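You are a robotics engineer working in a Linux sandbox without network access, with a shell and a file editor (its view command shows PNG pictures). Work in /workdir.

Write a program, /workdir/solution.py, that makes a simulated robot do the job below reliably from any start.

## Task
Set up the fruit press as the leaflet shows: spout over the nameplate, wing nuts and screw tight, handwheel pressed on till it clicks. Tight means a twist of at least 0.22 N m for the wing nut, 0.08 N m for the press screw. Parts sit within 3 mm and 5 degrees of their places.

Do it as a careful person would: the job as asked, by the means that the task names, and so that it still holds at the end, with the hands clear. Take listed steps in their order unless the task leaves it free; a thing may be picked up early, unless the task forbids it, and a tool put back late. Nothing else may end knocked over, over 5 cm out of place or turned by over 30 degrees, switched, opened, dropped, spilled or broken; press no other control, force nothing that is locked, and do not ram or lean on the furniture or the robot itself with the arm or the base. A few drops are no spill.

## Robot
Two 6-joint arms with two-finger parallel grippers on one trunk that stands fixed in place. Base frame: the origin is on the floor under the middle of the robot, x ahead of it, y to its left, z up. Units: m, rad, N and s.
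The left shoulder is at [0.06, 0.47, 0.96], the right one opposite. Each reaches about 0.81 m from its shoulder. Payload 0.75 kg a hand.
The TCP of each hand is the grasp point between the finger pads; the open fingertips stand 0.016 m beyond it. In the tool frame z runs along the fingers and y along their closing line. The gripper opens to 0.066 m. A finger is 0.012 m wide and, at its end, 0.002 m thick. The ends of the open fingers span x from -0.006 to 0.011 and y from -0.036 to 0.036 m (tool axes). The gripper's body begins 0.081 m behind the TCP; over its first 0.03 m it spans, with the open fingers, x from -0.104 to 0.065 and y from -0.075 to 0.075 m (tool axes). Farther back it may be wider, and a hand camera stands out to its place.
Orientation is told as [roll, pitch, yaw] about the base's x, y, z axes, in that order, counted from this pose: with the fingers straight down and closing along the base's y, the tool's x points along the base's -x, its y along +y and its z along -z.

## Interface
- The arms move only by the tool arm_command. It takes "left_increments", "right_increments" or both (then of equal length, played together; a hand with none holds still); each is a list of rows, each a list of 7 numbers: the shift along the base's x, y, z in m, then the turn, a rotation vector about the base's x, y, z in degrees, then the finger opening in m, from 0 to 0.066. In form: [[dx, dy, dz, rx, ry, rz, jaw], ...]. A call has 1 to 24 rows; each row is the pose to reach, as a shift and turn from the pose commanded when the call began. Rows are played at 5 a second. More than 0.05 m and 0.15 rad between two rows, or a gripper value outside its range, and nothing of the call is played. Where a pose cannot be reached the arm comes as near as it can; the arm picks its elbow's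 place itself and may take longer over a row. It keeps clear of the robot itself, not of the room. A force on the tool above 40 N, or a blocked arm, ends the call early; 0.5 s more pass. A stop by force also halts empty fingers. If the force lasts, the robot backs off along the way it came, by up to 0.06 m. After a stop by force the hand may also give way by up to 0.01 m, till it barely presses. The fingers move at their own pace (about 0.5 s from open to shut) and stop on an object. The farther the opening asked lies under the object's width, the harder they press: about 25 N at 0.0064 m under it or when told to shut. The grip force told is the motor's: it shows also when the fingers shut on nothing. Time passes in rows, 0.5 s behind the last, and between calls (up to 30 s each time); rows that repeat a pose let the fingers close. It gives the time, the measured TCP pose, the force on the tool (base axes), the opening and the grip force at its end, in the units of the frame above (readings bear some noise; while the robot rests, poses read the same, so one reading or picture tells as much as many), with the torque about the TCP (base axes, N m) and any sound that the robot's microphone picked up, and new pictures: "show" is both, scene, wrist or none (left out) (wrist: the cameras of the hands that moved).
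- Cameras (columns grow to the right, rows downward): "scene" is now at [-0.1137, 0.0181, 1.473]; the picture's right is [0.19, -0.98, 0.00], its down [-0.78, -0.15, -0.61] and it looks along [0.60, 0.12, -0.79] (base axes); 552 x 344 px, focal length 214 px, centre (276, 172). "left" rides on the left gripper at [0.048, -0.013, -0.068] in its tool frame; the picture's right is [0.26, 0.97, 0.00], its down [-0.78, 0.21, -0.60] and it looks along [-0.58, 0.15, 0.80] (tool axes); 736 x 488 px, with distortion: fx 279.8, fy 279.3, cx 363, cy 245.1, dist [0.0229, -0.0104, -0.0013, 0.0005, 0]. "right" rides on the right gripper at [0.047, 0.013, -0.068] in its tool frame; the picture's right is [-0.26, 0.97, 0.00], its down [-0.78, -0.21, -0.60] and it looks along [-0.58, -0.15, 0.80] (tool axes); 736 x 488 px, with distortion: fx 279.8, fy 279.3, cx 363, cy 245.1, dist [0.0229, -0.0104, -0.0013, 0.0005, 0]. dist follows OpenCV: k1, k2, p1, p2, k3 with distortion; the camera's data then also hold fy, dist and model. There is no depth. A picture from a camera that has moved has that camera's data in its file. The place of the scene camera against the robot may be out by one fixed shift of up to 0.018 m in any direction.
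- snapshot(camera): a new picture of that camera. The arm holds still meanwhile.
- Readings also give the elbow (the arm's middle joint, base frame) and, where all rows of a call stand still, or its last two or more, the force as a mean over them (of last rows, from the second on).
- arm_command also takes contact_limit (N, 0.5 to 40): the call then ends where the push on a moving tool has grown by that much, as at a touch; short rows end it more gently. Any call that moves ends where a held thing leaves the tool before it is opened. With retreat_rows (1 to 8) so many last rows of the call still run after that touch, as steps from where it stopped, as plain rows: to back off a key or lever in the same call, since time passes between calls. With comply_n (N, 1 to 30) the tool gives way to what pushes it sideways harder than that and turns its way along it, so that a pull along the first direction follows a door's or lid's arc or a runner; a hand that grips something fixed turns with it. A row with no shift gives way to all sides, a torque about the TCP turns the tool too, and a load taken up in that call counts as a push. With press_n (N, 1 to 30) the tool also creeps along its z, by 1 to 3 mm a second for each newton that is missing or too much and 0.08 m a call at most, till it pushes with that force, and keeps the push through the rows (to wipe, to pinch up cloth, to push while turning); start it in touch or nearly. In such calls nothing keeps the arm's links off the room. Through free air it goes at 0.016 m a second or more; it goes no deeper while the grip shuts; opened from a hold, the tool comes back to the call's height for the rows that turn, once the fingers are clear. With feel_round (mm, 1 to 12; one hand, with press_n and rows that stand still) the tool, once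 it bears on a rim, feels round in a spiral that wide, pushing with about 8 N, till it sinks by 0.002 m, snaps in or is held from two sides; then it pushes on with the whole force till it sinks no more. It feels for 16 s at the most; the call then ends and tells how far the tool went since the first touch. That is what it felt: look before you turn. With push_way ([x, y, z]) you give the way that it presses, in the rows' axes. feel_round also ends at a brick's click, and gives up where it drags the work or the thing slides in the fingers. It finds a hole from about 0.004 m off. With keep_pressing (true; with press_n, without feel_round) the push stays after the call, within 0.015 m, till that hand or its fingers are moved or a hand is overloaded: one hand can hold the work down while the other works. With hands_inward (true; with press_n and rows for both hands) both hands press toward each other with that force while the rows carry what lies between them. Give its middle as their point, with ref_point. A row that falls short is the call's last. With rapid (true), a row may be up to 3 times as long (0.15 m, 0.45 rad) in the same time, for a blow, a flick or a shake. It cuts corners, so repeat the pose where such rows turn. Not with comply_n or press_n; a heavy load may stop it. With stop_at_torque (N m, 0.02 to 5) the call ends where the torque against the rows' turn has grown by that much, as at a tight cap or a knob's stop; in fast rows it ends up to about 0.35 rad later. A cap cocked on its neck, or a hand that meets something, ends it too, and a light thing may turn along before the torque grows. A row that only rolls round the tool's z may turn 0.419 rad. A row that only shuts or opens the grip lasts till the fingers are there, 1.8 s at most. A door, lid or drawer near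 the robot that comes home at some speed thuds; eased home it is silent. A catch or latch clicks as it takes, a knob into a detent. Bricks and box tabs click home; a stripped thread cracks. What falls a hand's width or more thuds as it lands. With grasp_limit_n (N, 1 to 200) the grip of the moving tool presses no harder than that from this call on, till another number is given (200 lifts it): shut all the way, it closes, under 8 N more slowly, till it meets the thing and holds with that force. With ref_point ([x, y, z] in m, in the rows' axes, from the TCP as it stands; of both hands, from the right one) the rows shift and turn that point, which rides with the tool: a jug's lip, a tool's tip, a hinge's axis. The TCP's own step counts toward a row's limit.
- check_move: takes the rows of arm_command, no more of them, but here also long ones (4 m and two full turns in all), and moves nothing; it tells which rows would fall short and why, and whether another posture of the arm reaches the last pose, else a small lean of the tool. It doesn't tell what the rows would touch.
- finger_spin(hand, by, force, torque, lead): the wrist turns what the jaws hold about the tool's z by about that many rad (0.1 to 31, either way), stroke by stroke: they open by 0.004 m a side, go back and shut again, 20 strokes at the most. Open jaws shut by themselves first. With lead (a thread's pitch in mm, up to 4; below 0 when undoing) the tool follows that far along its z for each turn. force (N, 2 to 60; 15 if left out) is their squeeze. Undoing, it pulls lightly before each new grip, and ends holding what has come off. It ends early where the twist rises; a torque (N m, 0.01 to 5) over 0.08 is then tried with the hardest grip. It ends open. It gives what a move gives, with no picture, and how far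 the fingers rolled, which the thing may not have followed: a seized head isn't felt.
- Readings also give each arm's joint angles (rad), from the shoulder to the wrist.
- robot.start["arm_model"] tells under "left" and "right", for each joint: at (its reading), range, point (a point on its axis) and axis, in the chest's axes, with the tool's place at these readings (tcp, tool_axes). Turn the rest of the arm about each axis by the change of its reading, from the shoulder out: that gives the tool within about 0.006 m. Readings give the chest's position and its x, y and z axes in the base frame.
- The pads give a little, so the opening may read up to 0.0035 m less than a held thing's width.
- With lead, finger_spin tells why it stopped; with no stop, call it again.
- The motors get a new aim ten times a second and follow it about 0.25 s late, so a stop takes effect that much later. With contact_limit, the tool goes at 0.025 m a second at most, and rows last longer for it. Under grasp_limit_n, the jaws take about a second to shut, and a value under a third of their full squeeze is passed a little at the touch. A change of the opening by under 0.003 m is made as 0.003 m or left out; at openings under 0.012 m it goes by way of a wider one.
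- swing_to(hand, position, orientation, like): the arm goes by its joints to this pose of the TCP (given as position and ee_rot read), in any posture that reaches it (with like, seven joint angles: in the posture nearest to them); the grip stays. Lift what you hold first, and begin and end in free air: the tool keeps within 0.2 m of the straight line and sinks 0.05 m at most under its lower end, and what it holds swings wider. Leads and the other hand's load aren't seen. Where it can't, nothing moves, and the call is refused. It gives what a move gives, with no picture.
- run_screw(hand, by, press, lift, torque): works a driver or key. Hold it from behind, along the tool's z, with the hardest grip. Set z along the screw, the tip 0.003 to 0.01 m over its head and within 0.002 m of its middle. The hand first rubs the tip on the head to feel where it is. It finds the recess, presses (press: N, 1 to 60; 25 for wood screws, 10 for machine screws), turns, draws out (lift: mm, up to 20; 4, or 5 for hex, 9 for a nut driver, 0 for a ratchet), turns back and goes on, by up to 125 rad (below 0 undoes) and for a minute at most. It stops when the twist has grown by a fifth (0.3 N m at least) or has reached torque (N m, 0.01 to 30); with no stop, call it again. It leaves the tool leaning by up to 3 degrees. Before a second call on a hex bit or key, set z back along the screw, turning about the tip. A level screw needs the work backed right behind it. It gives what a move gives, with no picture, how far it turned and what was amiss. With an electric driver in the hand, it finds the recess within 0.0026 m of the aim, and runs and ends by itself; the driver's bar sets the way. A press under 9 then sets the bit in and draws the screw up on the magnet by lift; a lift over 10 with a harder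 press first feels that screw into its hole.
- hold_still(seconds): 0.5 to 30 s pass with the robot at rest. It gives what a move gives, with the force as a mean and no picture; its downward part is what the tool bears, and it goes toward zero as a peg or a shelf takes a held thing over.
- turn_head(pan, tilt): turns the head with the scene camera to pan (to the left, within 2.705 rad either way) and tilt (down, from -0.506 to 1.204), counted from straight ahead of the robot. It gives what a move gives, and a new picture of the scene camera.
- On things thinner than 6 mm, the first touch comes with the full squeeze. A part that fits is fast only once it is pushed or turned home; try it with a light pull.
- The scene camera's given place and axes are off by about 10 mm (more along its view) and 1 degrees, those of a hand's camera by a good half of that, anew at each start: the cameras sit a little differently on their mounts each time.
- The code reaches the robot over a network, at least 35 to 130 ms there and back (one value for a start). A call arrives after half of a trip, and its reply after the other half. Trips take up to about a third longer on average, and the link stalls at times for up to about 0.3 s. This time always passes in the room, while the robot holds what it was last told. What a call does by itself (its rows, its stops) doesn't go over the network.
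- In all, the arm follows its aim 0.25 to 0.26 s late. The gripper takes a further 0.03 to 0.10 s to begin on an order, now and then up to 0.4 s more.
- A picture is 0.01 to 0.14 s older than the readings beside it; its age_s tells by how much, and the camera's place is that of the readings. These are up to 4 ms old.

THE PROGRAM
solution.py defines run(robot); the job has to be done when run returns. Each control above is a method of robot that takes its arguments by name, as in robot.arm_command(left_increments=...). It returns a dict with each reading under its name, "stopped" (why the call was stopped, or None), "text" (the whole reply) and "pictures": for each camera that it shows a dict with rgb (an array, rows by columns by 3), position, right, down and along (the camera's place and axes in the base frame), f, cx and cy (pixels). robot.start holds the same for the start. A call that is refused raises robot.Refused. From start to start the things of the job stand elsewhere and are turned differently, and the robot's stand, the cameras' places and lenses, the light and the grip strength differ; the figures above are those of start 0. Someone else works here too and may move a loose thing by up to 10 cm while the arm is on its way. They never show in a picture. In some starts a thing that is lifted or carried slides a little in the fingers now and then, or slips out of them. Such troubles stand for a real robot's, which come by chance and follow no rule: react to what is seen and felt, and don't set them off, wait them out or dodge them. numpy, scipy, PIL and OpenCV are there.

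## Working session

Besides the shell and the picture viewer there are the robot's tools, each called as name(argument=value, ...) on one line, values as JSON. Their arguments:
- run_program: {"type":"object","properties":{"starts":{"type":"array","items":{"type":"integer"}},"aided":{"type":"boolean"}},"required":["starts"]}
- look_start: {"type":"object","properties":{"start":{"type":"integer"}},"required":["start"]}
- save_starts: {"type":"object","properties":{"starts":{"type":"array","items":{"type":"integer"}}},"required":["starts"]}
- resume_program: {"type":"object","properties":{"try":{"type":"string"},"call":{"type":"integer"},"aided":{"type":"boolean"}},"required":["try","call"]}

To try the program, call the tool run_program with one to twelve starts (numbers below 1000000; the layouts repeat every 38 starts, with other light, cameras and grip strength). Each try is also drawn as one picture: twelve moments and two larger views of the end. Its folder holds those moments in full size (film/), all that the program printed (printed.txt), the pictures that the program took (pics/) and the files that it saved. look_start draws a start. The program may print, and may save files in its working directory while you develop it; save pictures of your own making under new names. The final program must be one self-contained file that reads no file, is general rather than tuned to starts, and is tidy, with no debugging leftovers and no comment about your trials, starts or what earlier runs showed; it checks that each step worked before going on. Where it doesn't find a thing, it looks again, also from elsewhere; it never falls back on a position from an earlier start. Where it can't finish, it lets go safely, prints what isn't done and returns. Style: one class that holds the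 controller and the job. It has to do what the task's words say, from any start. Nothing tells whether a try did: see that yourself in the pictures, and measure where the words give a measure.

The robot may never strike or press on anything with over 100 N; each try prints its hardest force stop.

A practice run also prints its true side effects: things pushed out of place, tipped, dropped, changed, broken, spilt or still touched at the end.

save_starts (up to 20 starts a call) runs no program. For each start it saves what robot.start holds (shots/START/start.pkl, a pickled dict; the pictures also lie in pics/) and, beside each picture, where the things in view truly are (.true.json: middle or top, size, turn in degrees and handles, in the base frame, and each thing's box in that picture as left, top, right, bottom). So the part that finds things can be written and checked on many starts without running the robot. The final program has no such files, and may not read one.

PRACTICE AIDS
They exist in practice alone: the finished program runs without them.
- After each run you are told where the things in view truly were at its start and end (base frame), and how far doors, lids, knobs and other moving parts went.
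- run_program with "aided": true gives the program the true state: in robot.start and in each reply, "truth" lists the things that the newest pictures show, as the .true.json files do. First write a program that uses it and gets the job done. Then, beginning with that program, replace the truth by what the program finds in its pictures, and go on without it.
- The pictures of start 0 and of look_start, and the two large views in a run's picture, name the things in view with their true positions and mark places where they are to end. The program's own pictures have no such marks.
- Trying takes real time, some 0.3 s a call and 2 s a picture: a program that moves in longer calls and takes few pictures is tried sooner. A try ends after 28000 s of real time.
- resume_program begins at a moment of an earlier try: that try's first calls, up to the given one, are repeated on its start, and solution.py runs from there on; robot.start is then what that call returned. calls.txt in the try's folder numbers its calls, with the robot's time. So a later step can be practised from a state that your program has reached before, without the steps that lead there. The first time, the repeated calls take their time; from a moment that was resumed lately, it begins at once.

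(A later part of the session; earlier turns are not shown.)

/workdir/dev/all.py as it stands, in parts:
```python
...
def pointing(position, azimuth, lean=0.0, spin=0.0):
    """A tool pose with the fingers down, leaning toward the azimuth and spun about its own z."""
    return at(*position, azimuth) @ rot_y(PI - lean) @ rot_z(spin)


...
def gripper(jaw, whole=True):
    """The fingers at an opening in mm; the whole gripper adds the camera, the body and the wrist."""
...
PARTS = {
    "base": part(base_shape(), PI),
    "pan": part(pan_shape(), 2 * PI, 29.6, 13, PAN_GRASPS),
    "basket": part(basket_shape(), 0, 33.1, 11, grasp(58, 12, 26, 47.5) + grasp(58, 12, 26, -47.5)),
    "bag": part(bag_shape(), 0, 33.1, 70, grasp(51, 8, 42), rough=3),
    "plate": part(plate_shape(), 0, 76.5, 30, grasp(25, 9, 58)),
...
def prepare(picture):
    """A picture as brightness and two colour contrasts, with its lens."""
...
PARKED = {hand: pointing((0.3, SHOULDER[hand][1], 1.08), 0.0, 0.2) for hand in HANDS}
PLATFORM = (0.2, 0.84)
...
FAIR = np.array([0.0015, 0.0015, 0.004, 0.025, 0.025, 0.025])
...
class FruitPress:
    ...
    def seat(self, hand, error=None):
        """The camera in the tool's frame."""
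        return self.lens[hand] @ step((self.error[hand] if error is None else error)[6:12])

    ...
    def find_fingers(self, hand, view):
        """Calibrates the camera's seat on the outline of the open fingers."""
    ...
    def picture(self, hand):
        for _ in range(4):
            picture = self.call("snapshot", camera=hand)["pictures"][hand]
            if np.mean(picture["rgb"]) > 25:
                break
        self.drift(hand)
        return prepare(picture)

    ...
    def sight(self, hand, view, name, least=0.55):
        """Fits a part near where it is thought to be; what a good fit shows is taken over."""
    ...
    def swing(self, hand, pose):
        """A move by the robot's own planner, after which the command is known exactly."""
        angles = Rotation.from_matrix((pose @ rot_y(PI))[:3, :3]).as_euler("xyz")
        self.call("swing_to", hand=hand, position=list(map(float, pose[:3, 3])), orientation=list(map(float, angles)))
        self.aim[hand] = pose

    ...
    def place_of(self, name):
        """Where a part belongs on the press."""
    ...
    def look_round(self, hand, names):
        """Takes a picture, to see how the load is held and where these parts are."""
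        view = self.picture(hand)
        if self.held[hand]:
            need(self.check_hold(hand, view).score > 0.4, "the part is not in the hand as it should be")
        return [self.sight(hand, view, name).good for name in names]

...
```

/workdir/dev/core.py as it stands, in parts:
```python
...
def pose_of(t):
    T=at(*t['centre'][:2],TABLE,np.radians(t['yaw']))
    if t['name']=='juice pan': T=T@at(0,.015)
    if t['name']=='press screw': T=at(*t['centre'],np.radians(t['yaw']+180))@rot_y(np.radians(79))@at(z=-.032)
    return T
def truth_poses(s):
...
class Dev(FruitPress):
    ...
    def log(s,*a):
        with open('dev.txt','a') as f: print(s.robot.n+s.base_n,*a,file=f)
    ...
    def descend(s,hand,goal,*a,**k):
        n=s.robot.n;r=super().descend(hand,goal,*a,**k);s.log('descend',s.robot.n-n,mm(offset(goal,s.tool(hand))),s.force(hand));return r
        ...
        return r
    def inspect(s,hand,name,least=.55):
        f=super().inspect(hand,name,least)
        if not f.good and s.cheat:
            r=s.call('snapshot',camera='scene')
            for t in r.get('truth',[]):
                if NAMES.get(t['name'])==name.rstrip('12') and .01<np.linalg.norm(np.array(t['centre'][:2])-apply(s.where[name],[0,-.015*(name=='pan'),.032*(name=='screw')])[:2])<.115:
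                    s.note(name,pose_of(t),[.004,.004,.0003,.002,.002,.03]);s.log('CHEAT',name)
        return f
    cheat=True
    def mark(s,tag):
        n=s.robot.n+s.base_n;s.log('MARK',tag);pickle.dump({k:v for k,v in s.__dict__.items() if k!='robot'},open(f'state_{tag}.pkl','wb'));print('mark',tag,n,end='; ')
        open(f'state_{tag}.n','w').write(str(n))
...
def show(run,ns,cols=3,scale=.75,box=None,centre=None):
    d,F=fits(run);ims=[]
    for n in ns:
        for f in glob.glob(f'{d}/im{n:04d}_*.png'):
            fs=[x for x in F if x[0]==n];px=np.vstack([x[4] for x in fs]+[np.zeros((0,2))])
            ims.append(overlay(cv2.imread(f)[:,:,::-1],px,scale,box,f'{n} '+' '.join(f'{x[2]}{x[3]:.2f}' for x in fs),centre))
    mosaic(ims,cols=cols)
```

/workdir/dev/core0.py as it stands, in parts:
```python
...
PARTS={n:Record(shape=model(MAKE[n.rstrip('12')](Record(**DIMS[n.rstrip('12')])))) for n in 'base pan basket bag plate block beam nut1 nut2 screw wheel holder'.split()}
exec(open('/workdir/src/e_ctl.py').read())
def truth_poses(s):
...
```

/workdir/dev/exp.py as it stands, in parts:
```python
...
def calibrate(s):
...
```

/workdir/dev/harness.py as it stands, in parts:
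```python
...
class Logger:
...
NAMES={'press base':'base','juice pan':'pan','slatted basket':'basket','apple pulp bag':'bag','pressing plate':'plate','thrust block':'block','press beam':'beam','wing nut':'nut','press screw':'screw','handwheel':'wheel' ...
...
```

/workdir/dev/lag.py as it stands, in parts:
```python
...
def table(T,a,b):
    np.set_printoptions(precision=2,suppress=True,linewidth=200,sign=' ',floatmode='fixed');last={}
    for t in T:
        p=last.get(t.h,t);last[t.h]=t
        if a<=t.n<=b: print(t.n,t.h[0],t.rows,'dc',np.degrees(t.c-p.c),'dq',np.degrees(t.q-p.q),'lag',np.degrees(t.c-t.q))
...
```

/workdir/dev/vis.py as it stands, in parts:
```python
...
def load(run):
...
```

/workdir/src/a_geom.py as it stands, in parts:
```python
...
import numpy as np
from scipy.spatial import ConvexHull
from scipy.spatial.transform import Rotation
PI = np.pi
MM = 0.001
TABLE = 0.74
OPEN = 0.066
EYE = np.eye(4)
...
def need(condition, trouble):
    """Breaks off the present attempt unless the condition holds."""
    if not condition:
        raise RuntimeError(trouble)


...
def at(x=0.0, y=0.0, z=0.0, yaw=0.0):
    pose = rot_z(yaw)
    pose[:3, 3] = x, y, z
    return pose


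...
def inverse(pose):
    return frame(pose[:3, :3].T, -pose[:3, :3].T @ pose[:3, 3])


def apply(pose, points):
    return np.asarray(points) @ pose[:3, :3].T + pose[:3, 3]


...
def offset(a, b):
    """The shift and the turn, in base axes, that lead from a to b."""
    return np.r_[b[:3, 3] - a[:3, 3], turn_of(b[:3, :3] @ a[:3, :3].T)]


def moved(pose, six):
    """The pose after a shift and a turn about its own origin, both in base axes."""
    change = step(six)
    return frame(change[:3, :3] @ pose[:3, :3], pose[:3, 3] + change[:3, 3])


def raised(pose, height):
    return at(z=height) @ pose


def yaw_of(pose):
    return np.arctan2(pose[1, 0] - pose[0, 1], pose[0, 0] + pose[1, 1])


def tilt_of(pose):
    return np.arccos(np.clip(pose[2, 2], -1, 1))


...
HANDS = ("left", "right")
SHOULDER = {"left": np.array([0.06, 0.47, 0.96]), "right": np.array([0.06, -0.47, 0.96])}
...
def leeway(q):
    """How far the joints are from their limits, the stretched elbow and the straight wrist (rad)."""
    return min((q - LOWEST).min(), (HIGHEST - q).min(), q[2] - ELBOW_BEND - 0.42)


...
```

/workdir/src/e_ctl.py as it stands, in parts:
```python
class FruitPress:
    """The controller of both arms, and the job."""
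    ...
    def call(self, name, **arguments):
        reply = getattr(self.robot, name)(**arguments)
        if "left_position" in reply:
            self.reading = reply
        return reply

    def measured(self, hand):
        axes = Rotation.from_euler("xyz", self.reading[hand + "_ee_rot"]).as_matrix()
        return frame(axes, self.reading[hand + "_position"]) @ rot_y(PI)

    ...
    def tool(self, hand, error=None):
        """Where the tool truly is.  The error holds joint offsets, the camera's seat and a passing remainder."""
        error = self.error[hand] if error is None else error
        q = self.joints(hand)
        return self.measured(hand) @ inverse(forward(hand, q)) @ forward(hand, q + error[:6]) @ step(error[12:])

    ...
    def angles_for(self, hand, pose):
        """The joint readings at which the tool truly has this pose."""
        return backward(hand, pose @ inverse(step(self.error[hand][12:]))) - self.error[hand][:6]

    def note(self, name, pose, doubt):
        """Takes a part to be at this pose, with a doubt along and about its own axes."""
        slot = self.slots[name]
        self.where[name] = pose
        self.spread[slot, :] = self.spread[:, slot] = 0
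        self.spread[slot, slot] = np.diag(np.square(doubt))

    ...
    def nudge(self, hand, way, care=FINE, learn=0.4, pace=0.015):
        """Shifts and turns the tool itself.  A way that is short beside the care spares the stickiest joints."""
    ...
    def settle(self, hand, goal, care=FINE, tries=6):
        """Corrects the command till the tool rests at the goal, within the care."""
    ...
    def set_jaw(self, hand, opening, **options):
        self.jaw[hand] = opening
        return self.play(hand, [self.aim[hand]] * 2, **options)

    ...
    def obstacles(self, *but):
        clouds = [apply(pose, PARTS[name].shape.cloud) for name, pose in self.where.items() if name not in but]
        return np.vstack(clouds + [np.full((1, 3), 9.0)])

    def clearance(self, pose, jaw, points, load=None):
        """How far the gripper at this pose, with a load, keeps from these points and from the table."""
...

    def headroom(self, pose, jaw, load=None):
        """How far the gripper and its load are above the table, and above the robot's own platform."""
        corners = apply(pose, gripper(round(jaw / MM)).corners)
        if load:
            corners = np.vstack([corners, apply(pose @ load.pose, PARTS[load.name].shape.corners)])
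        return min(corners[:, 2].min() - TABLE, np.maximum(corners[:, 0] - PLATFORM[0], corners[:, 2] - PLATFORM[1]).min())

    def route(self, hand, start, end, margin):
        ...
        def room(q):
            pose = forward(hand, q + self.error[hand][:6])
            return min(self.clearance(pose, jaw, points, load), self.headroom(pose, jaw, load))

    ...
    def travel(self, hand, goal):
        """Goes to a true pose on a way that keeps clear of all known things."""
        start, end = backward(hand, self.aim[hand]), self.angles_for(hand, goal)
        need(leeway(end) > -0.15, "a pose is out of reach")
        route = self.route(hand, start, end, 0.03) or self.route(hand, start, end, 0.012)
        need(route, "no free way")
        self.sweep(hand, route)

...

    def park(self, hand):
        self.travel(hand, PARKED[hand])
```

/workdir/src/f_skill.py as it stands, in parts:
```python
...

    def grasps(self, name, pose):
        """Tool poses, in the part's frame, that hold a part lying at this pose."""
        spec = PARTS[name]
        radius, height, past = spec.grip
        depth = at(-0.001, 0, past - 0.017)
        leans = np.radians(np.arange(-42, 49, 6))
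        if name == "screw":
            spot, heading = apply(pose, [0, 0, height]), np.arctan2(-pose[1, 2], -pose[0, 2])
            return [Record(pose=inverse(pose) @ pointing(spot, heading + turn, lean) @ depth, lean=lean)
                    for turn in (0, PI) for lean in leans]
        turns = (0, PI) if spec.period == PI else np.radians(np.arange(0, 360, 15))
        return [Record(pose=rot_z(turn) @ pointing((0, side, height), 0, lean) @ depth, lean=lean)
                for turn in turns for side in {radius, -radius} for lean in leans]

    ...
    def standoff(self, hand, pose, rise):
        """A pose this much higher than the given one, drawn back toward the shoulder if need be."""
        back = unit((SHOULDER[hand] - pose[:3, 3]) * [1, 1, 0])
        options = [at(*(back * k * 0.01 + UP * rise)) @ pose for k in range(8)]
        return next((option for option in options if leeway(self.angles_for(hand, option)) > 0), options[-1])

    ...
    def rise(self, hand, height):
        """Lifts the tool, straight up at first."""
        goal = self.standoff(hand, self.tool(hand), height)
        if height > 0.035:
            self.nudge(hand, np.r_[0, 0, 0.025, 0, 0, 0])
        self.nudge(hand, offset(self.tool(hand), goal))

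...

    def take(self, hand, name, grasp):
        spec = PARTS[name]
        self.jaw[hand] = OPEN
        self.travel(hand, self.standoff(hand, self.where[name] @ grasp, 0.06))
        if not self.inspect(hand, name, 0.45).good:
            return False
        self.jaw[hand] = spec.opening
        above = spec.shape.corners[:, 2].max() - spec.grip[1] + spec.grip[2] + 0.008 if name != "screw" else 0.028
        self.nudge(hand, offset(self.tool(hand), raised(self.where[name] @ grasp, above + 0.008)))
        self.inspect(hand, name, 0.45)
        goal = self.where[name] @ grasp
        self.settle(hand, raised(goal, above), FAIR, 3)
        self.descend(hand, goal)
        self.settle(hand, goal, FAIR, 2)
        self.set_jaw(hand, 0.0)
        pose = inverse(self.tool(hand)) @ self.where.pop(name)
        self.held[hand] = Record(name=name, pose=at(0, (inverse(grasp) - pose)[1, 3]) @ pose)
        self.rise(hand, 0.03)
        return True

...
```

View /workdir/dev/v.png

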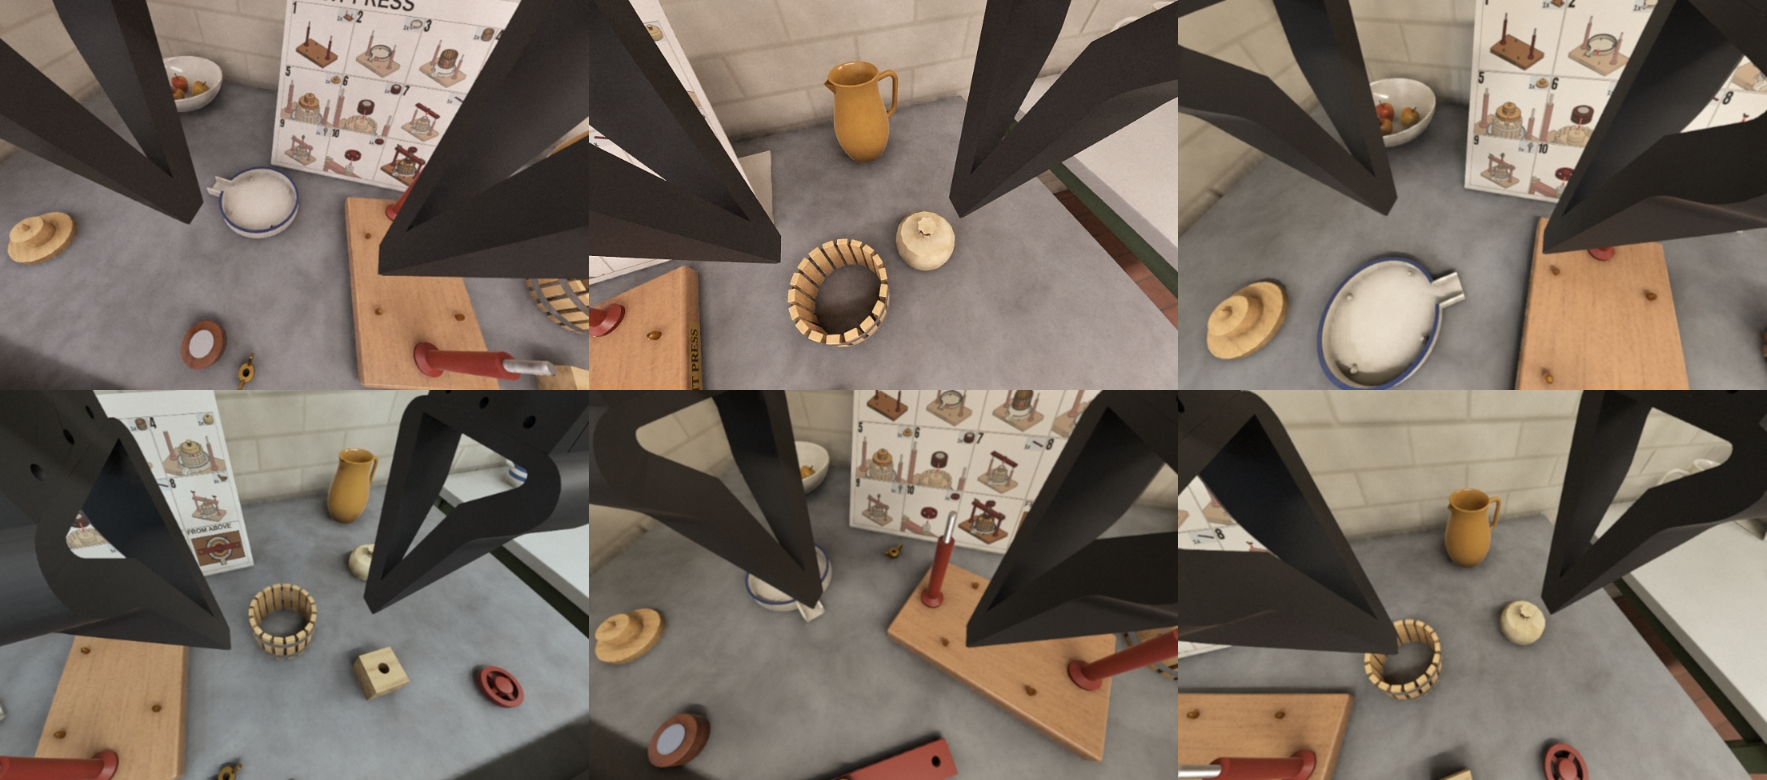

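```bash
cd /workdir; python3 - <<'EOF'
p='src/f_skill.py';t=open(p).read()
i=t.index('    def grasps(');j=t.index('    def inspect(')
t=t[:i]+'''    def alike(self, name, pose, period=None):
        """The poses in which a part looks the same; with a period of 0, all that come of turning it where it lies."""
        period = (PARTS[name].period if name != "screw" else 2 * PI) if period is None else period
        return [moved(pose, np.r_[0, 0, 0, 0, 0, turn]) for turn in np.arange(0, 2 * PI - 0.01, period or PI / 12)]

    def strain(self, hand, pose, rise):
        """How awkward a tool pose is, together with the rise from it; infinite beyond reach."""
        low = self.angles_for(hand, pose)
        joints = leeway(low)
        if joints >= 0:
            joints = min(joints, leeway(self.angles_for(hand, raised(pose, rise))))
        if joints < 0:
            return np.inf
        return PI - tilt_of(pose) + 0.1 * abs(low[5]) + 0.1 * abs(low[3]) + 6 * max(0.2 - joints, 0)

    def holds(self, name, poses, rise, points, among, taking=False):
        """For each hand and grasp, the best of these poses of the part, with what it costs."""
        found = {}
        for hand, index in among:
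            way, best = PARTS[name].grasps[index], Record(cost=np.inf)
            grip = way.pose if taking else way.hold
            if self.headroom(poses[0] @ grip, way.opening, False) < -0.0015:
                continue
            for strain, k in sorted((self.strain(hand, pose @ grip, rise), k) for k, pose in enumerate(poses)):
                if strain >= best.cost:
                    break
                room = min(self.clearance(raised(poses[k] @ grip, height), way.opening, points) for height in (0, 0.015, 0.035))
                cost = strain + max(0.007 - room, 0) / 0.005 + way.drawback
                if room > 0.001 and cost < best.cost and self.headroom(poses[k] @ grip, way.opening) > -0.0015:
                    best = found[hand, index] = Record(cost=cost, pose=poses[k])
        return found

    def carry_between(self, name, sources, targets):
        """The cheapest carry with a hand and grasp that suit both ends."""
        carries = [Record(hand=hand, way=PARTS[name].grasps[index], source=sources[hand, index].pose, goal=target.pose,
                          cost=sources[hand, index].cost + target.cost)
                   for (hand, index), target in targets.items() if (hand, index) in sources]
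        return min(carries, key=lambda carry: carry.cost, default=Record(cost=np.inf))

    def free_spots(self, name, points):
        """Places on the table with room for the part, among where things stood at first."""
        radius = PARTS[name].radius
        spots = np.mgrid[PLATFORM[0] + 0.04 + radius:0.7:0.02, -0.6:0.6:0.02].reshape(2, -1).T
        spots = spots[(spots @ self.table[:, :2].T + self.table[:, 2]).max(1) < -min(radius, 0.04)]
        room = cKDTree(points[:, :2]).query(spots)[0] - radius
        return spots[room > 0.02], room[room > 0.02]

    def plan_carry(self, name, goals, rise, avoid=None):
        """The next carry that takes a part toward one of the goals: straight there, or by way of a spot on the table.
        Given points to avoid, it always goes to a spot that is clear of them."""
        spec, points = PARTS[name], self.obstacles(name)
        every = list(itertools.product(HANDS, range(len(spec.grasps))))
        sources = self.holds(name, self.alike(name, self.where[name]), 0.03, points, every, True)
        firm = [key for key in every if spec.grasps[key[1]].drawback < 1]
        targets = self.holds(name, goals, rise, points, firm)
        best = self.carry_between(name, sources, targets) if avoid is None else Record(cost=np.inf)
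        best.last = True
        if best.cost < 3 or not sources:
            return best

        def cheapest(found):
            return [key for hand in HANDS for key in sorted((k for k in found if k[0] == hand), key=lambda k: found[k].cost)[:4]]

        first, second = cheapest(sources), cheapest(targets) or [key for key in firm if spec.grasps[key[1]].lean < 0.3][:6]
        spots, room = self.free_spots(name, points if avoid is None else np.vstack([points, avoid]))
        far = {hand: np.maximum(np.linalg.norm(spots - SHOULDER[hand][:2], axis=1), 0.5) for hand in HANDS}
        worry = sum(np.min([far[hand] * 8 + found[hand, index].cost if found else far[hand] * 8 for hand, index in keys], 0)
                    for keys, found in ((first, sources), (second, targets))) + 25 * np.maximum(0.06 - room, 0)
        for _ in range(min(5, len(spots))):
            spot = spots[worry.argmin()]
            worry[np.linalg.norm(spots - spot, axis=1) < 0.05] += 9
            lying = self.alike(name, at(*spot, TABLE) @ spec.rest, 0)
            for pose in lying[:max(1, round(12 / PI * (spec.period if name != "screw" else 2 * PI))):2]:
                alike = self.alike(name, pose)
                carry = self.carry_between(name, sources, self.holds(name, alike, 0.03, points, first))
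                if carry.cost + 1 < best.cost:
                    onward = self.holds(name, alike, 0.03, points, second, True)
                    carry.cost += 1 + self.carry_between(name, onward, targets or onward).cost
                    carry.last = False
                    best = min(best, carry, key=lambda c: c.cost)
        return best

'''+t[j:]
i=t.index('    def take(')
t=t[:i]+'''    def take(self, carry, name):
        """Picks a part up; tells whether it was where it was thought to be."""
        hand, way = carry.hand, carry.way
        grip = inverse(self.where[name]) @ carry.source @ way.pose
        self.jaw[hand] = OPEN
        self.travel(hand, self.standoff(hand, self.where[name] @ grip, 0.06))
        if not self.inspect(hand, name, 0.45).good:
            return False
        self.jaw[hand] = way.opening
        top = apply(self.where[name], PARTS[name].shape.corners)[:, 2].max()
        above = top + 0.008 - apply(self.where[name] @ grip, [0.004, 0, 0.017])[2]
        self.nudge(hand, offset(self.tool(hand), raised(self.where[name] @ grip, above + 0.008)))
        self.inspect(hand, name, 0.45)
        goal = self.where[name] @ grip
        self.settle(hand, raised(goal, above), FAIR, 3)
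        self.descend(hand, goal)
        self.settle(hand, goal, FAIR, 2)
        self.set_jaw(hand, 0.0)
        miss = (inverse(self.tool(hand)) @ goal)[:3, 3] * [1, 0, 1]
        self.held[hand] = Record(name=name, pose=at(*miss) @ inverse(way.hold), opening=way.opening)
        del self.where[name]
        self.rise(hand, 0.03)
        return True

    def let_go(self, hand):
        load, self.held[hand] = self.held[hand], None
        self.note(load.name, self.tool(hand) @ load.pose, [0.002, 0.002, 0.002, 0.03, 0.03, 0.03])
        self.set_jaw(hand, load.opening)

    def set_down(self, hand, pose):
        """Lays the held part on the table."""
        name = self.held[hand].name
        self.look_round(hand, [])
        self.travel(hand, self.standoff(hand, pose @ inverse(self.held[hand].pose), 0.04))
        self.look_round(hand, [])
        self.descend(hand, raised(pose @ inverse(self.held[hand].pose), 0.015))
        self.descend(hand, raised(pose @ inverse(self.held[hand].pose), -0.012), 0.004)
        self.let_go(hand)
        self.lay_flat(name, 0.004)
        self.rise(hand, 0.06)
        self.inspect(hand, name)

    def lay_flat(self, name, doubt):
        """Takes a part to lie on the table about where it was last known."""
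        rest = PARTS[name].rest
        pose = self.where[name] @ inverse(rest)
        self.note(name, at(*pose[:2, 3], TABLE, yaw_of(pose)) @ rest, [doubt, doubt, 0.0004, 0.003, 0.003, 15 * doubt], rest)

    def fetch(self, name, goals, rise):
        """Gets a part into the hand that can bring it to one of the goals; gives that carry."""
        for _ in range(5):
            carry = self.plan_carry(name, goals, rise)
            need(carry.cost < np.inf, f"no way to carry the {name}")
            self.stand_by(carry.hand)
            if not self.take(carry, name):
                self.find_again(name)
            elif carry.last:
                return carry
            else:
                self.set_down(carry.hand, carry.goal)
        need(False, f"the {name} could not be fetched")

'''
open(p,'w').write(t)
p='src/e_ctl.py';t=open(p).read()
t=t.replace('''    def note(self, name, pose, doubt):
        """Takes a part to be at this pose, with a doubt along and about its own axes."""
        slot = self.slots[name]''','''    def note(self, name, pose, doubt, within=EYE):
        """Takes a part to be at this pose, with a doubt along and about the axes within which it has that pose."""
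        slot, axes = self.slots[name], np.kron(np.eye(2), within[:3, :3])''')
t=t.replace("self.spread[slot, slot] = np.diag(np.square(doubt))","self.spread[slot, slot] = axes.T @ np.diag(np.square(doubt)) @ axes")
t=t.replace('''    def headroom(self, pose, jaw, load=None):
        """How far the gripper and its load are above the table, and above the robot's own platform."""
        corners = apply(pose, gripper(round(jaw / MM)).corners)
''','''    def headroom(self, pose, jaw, platform=True, load=None):
        """How far the gripper and its load are above the table, and clear of the robot's own platform."""
        corners = apply(pose, gripper(round(jaw / MM)).corners)
''')
t=t.replace('''        return min(corners[:, 2].min() - TABLE, np.maximum(corners[:, 0] - PLATFORM[0], corners[:, 2] - PLATFORM[1]).min())''',
'''        beside = np.maximum(corners[:, 0] - PLATFORM[0], corners[:, 2] - PLATFORM[1]).min() if platform else np.inf
        return min(corners[:, 2].min() - TABLE, beside)''')
t=t.replace("self.headroom(pose, jaw, load))","self.headroom(pose, jaw, load=load))")
t=t.replace('''    def park(self, hand):
        self.travel(hand, PARKED[hand])
''','''    def park(self, hand):
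        if np.linalg.norm(offset(self.measured(hand), PARKED[hand])[:3]) > 0.08:
            self.travel(hand, PARKED[hand])

    def stand_by(self, working):
        """Gets the other hand out of the way."""
        self.park(HANDS[working == HANDS[0]])

''')
open(p,'w').write(t)
p='src/a_geom.py';t=open(p).read()
t=t.replace("import ConvexHull","import ConvexHull, cKDTree")
open(p,'w').write(t)
p='dev/core.py';t=open(p).read()
t=t.replace("    cheat=True\n","""    cheat=False
    def find_again(s,name):
        r=s.call('snapshot',camera='scene')
        ts=[t for t in r.get('truth',[]) if NAMES.get(t['name'])==name.rstrip('12')]
        if name[:3]=='nut':
            o='nut1' if name=='nut2' else 'nut2';ts.sort(key=lambda t:-np.linalg.norm(np.array(t['centre'][:2])-s.where[o][:2,3]))
        s.log('REFIND',ts[0]);s.where[name]=pose_of(ts[0]);s.lay_flat(name,.004)
    def plan_carry(s,name,*a,**k):
        t=time.time();c=super().plan_carry(name,*a,**k)
        if c.cost<np.inf: s.log('PLAN',name,c.hand,'last' if c.last else c.goal[:2,3].round(2),round(c.cost,2),'lean',np.degrees(c.way.lean).round(),'drawback',c.way.drawback,round(time.time()-t,1),'s')
        return c
""")
t+='''
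def hull_of(P): return ConvexHull(np.vstack([apply(p,PARTS[n].shape.corners)[:,:2] for n,p in P.items()])).equations
'''
open(p,'w').write(t)
EOF
cat > dev/t6.py <<'EOF'
import sys; sys.path.insert(0,'/workdir/dev')
from core import *
for S in eval(sys.argv[1]):
  st=pickle.load(open(f'/workdir/shots/{S}/start.pkl','rb'));s=FruitPress(Record(start=st))
  P=truth_poses(S);s.table=hull_of(P)
  for n,p in P.items(): s.note(n,p,[.001]*6)
  t=time.time();print(S,end=' ')
  for name in 'pan basket bag plate block beam'.split():
    spec=PARTS[name];print(name,end=' ')
    for k in range(3):
      c=s.plan_carry(name,s.alike(name,s.place_of(name)),spec.entry+.012)
      if c.cost==np.inf: print('FAIL',end=' ');break
      print(f'{c.hand[0]}{c.cost:.1f}/{np.degrees(c.way.lean):.0f}'+('' if c.last else '>'),end='');s.where[name]=c.goal
      if c.last: break
    s.where[name]=s.place_of(name);print(';',end=' ')
  print(round(time.time()-t),'s',flush=True)
EOF
export OMP_NUM_THREADS=1 OPENBLAS_NUM_THREADS=1; (python3 dev/t6.py "range(0,19)" > /tmp/o1 2>&1 & python3 dev/t6.py "range(19,38)" >/tmp/o2 2>&1; wait); cat /tmp/o1 /tmp/o2
```

```text
0 pan l2.3/0>l1.0/0; basket FAIL ; bag FAIL ; plate l1.5/24; block l1.1/24; beam l1.1/0>l1.1/0>l1.1/0>; 3 s
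1 pan l1.9/24; basket r0.6/12; bag r2.0/18; plate l2.6/36; block l1.8/42; beam r2.7/30; 2 s
2 pan l0.8/0; basket r1.3/30; bag r1.4/0>r1.4/0>r1.4/0>; plate l1.6/24; block l1.2/24; beam l2.1/30; 4 s
3 pan l1.4/24; basket r0.1/0; bag r1.1/12; plate l2.1/30; block l1.4/30; beam r1.6/18; 3 s
4 pan l1.1/24; basket r2.3/0>l1.0/24; bag FAIL ; plate l0.9/12; block l0.6/12; beam l1.3/24; 3 s
5 pan l1.1/24; basket r1.0/24; bag r1.4/0>r1.4/0>r1.4/0>; plate l1.6/24; block l1.2/24; beam l1.7/36; 4 s
6 pan l2.7/36; basket r0.8/24; bag r1.4/0>r1.4/0>r1.4/0>; plate l2.4/36; block l1.6/36; beam r2.3/30; 4 s
7 pan l3.4/0>l2.3/36; basket r0.2/0; bag r0.1/0; plate FAIL ; block r1.4/30; beam FAIL ; 5 s
8 pan l1.4/24; basket r0.1/0; bag r0.6/6; plate l2.1/30; block l1.6/36; beam r2.3/30; 3 s
9 pan l0.2/0; basket r0.1/0; bag r1.2/12; plate l1.1/18; block l0.8/18; beam FAIL ; 4 s
10 pan l0.4/0; basket FAIL ; bag FAIL ; plate l1.1/18; block l0.9/18; beam l1.1/0>l1.0/0>l1.0/0>; 2 s
11 pan l2.2/12; basket r0.0/0; bag r0.2/0; plate l1.8/30; block l1.3/30; beam FAIL ; 4 s
12 pan l1.3/24; basket r1.3/30; bag r1.4/0>r1.4/0>r1.4/0>; plate l1.8/30; block l1.4/30; beam l4.1/6>l2.8/42; 4 s
13 pan l1.5/24; basket r0.5/12; bag r1.8/18; plate l1.9/30; block l1.5/30; beam FAIL ; 3 s
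14 pan l1.8/36; basket r0.2/0; bag r1.8/18; plate l2.4/36; block l1.7/36; beam r1.8/30; 3 s
15 pan FAIL ; basket r0.7/18; bag r2.6/18; plate FAIL ; block r2.4/36; beam r3.1/42; 2 s
16 pan l0.1/0; basket r0.9/24; bag FAIL ; plate l0.7/12; block l0.4/12; beam l1.2/24; 3 s
17 pan l0.2/0; basket l1.9/36; bag r3.3/0>l1.5/18; plate l0.1/0; block l0.0/0; beam l0.1/0; 5 s
18 pan l0.5/0; basket r0.1/0; bag r0.5/6; plate l1.4/18; block l0.9/18; beam r1.6/12; 4 s
19 pan l1.2/24; basket r1.4/30; bag r1.6/0>r1.4/0>r1.4/0>; plate l1.8/24; block l1.3/24; beam r2.7/42; 4 s
20 pan l1.2/24; basket r2.3/48; bag r2.1/18>r1.4/0>r1.4/0>; plate l2.1/30; block l1.4/30; beam r3.7/42; 3 s
21 pan l0.2/0; basket r1.6/36; bag r2.8/0>l1.8/18; plate l0.7/12; block l0.7/12; beam l1.1/18; 4 s
22 pan l0.3/0; basket l1.3/24; bag r2.0/6>l0.6/6; plate l0.1/0; block l0.4/6; beam FAIL ; 5 s
23 pan FAIL ; basket r1.4/36; bag r2.5/18>r1.7/0>r1.7/0>; plate FAIL ; block l3.0/6>r1.8/42; beam FAIL ; 2 s
24 pan FAIL ; basket r1.1/30; bag r1.4/0>r1.4/0>r1.4/0>; plate l3.6/0>r2.6/36; block l2.8/0>r1.7/30; beam l1.8/18>l1.0/0>l1.0/0>; 4 s
25 pan l1.3/24; basket r0.0/0; bag r0.2/0; plate l1.9/30; block l1.4/30; beam FAIL ; 4 s
26 pan l0.1/0; basket r2.4/48; bag FAIL ; plate l0.1/0; block l0.0/0; beam l0.1/0; 4 s
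27 pan l2.9/0>r1.8/36; basket r0.2/0; bag r0.7/6; plate l3.0/12>r0.4/6; block r0.2/6; beam r1.4/30; 5 s
28 pan l0.3/0; basket r1.9/42; bag r1.5/0>l0.5/6; plate l0.1/0; block l0.4/12; beam FAIL ; 5 s
29 pan FAIL ; basket r0.7/18; bag r3.4/42>l1.0/0>l1.0/0>; plate l3.1/0>r2.1/24; block l1.9/0>r0.9/24; beam r5.0/36; 4 s
30 pan l1.3/24; basket r1.6/36; bag r1.4/0>r1.4/0>r1.4/0>; plate l2.1/30; block l1.5/30; beam l1.1/0>l1.0/0>l1.0/0>; 3 s
31 pan l3.5/0>l2.3/36; basket r0.5/12; bag r2.0/18; plate l2.6/0>r1.6/24; block l3.1/48; beam r2.4/30; 4 s
32 pan l1.1/12; basket r0.6/12; bag r1.4/0>r1.4/0>r1.4/0>; plate l1.7/24; block l1.2/24; beam r1.1/24; 5 s
33 pan l1.2/24; basket r0.5/12; bag r2.2/18; plate l2.0/30; block l1.4/30; beam r2.0/24; 3 s
34 pan l0.3/0; basket r1.2/30; bag l4.8/42>l1.1/12; plate l0.5/6; block l0.5/6; beam l0.9/18; 4 s
35 pan l1.4/0; basket r1.1/30; bag r3.8/0>l2.8/18; plate l1.5/24; block l1.1/24; beam l2.2/36; 3 s
36 pan l0.3/0; basket r2.0/42; bag r2.5/0>l1.4/18; plate l1.1/18; block l0.8/18; beam r5.0/24>r2.5/36; 4 s
37 pan l0.2/0; basket r0.9/24; bag l3.0/24; plate l0.8/12; block l0.7/12; beam l1.0/18; 3 s
```

```bash
cd /workdir; cat > solution.py <<'EOF'
import sys; sys.path.insert(0,'/workdir/dev')
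from exp import *
def run(robot):
    s=Dev(Logger(robot))
    for n,p in truth_poses(11).items(): s.note(n,p,[.001,.001,.0002,.001,.001,.01] if n=='base' else [.004,.004,.0003,.002,.002,.03])
    for h in HANDS: s.find_fingers(h,prepare(robot.start['pictures'][h]))
    for h in HANDS: s.swing(h,PARKED[h])
    calibrate(s);s.mark('cal');h='left'
    for P in (pointing((.3,.2,.92),-PI/2,.6),pointing((.34,.1,.93),-2.2,.3),pointing((.3,.25,.83),-PI/2,1.0)):
        s.log(leeway(s.angles_for(h,P)));s.travel(h,P);v=s.picture(h);s.sight(h,v,'beam');s.log('CAM',v.n,(s.tool(h)@s.seat(h)).tolist())
    s.travel(h,pointing((.3,.1,.95),-PI/2,0))
    for x in (.1,.16,.2,.22,.24,.26,.28):
        rows=[[*map(float,offset(s.aim[h],pointing((x,.1,z),-PI/2,0))[:3]),0,0,0,.04] for z in np.arange(.95,.72,-.01)]
        r=s.call('check_move',left_increments=rows);s.log(x,r['text'][:500])
EOF
```

```text
(no output)
```

run_program(starts=[11], aided=true)

```text
start 11: the program ran to its end; ended at 54 s after 34 calls; force stops 0; side effects: none; picture: runs/027_start11/film.png
truly, at the start (base frame, m): press base middle [0.434, -0.075, 0.833], turned 13.0 degrees; juice pan middle [0.502, 0.197, 0.752], turned 176.0 degrees; slatted basket middle [0.479, -0.321, 0.775], turned 6.0 degrees; apple pulp bag middle [0.518, -0.438, 0.77], turned 4.0 degrees; pressing plate middle [0.34, 0.486, 0.763], turned -127.0 degrees; thrust block middle [0.278, 0.171, 0.753], turned -168.0 degrees; press beam middle [0.234, -0.064, 0.752], turned 100.0 degrees; wing nut middle [0.265, 0.11, 0.75], turned 178.0 degrees; wing nut middle [0.273, -0.216, 0.75], turned -158.0 degrees; press screw middle [0.254, -0.39, 0.751], turned 57.0 degrees; handwheel middle [0.272, -0.291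, 0.75], turned 101.0 degrees; screw holder middle [0.346, -0.275, 0.765], turned -90.0 degrees; juice pitcher middle [0.752, -0.421, 0.815], turned -70.0 degrees; fruit press leaflet middle [0.7, -0.011, 0.873], turned -88.0 degrees
truly, at the end (base frame, m): press base middle [0.434, -0.075, 0.833], turned 13.0 degrees; juice pan middle [0.502, 0.197, 0.752], turned 176.0 degrees; slatted basket middle [0.479, -0.321, 0.775], turned 6.0 degrees; apple pulp bag middle [0.518, -0.438, 0.77], turned 4.0 degrees; pressing plate middle [0.34, 0.486, 0.763], turned -127.0 degrees; thrust block middle [0.278, 0.171, 0.753], turned -168.0 degrees; press beam middle [0.234, -0.064, 0.752], turned 100.0 degrees; wing nut middle [0.265, 0.11, 0.75], turned 178.0 degrees; wing nut middle [0.273, -0.216, 0.75], turned -158.0 degrees; press screw middle [0.254, -0.39, 0.751], turned 57.0 degrees; handwheel middle [0.272, -0.291, 0.75], turned 101.0 degrees; screw holder middle [0.346, -0.275, 0.765], turned -90.0 degrees; fruit press leaflet middle [0.7, -0.011, 0.873], turned -88.0 degrees
mark cal 20;
```

```bash
cd /workdir; tail -n +9 runs/027_start11/dev.txt | cut -c1-420; python3 - <<'EOF'
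import sys; sys.path.insert(0,'/workdir/dev')
from core import *
show('027',[22,24,26],3,.85)
EOF
```

```text
20 MARK cal
20 0.5273373667524881
22 sight left beam 0.96 209 1.5 True [-0.5 -0.  -1.3]
22 CAM 22 [[0.9650092842381368, 0.2126067265357832, 0.15347788494091752, 0.286642575669929], [0.21391190694477535, -0.2997845200445203, -0.9297155143423858, 0.26158736769626884], [-0.1516534780394052, 0.9300148500821998, -0.33477395541639166, 0.9457087585586866], [0.0, 0.0, 0.0, 1.0]]
22 0.7582676506496951
24 sight left beam 0.97 204 0.8 True [ 1.1 -0.  -0.1]
24 CAM 24 [[0.9300632363640288, -0.15727857654103325, -0.33203286844120444, 0.35694397379758475], [-0.3586725129649943, -0.584495497921879, -0.7278180001569287, 0.1476840679700811], [-0.07960153772034816, 0.7960078280207307, -0.6000292767209572, 0.9673726205918989], [0.0, 0.0, 0.0, 1.0]]
24 0.08185005564690773
26 sight left beam 0.82 200 1.3 True [ 0.  -0.6  1.2]
26 CAM 26 [[0.9644992787304225, 0.2092536117073348, 0.1611026607971763, 0.28644428210765155], [0.14750084863052523, 0.07916166144864197, -0.9858889039896765, 0.3151567587423769], [-0.21905396819452688, 0.9746519159905893, 0.04548628006448273, 0.8273798528977532], [0.0, 0.0, 0.0, 1.0]]
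28 0.1 left hand would fall short: row 11, 12, 13, 14, 15, 16, 17, 18, 19, 20, 21, 22, 23 (row 11: the arm would meet the robot's body; short by 0.005 m and 0.0 rad; no clear posture reaches the last pose from here)
29 0.16 left hand would fall short: row 11, 12, 13, 14, 15, 16, 17, 18, 19, 20, 21, 22, 23 (row 11: the arm would meet the robot's body; short by 0.005 m and 0.0 rad; no clear posture reaches the last pose from here)
30 0.2 left hand would fall short: row 11, 12, 13, 14, 15, 16, 17, 18, 19, 20, 21, 22, 23 (row 11: the arm would meet the robot's body; short by 0.005 m and 0.0 rad; no clear posture reaches the last pose from here)
31 0.22 left hand would fall short: row 13, 14, 15, 16, 17, 18, 19, 20, 21, 22, 23 (row 13: the arm would meet the robot's body; short by 0.006 m and 0.0 rad; no clear posture reaches the last pose from here; it does with the tool turned by [0.0, 0.524, 0.017] rad about the base axes)
32 0.24 left hand would fall short: row 19, 20, 21, 22, 23 (row 19: the arm would meet the robot's body; short by 0.005 m and 0.0 rad; no clear posture reaches the last pose from here; it does with the tool turned by [0.0, 0.262, 0.017] rad about the base axes)
33 0.26 every row is in reach
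34 0.28 every row is in reach
```

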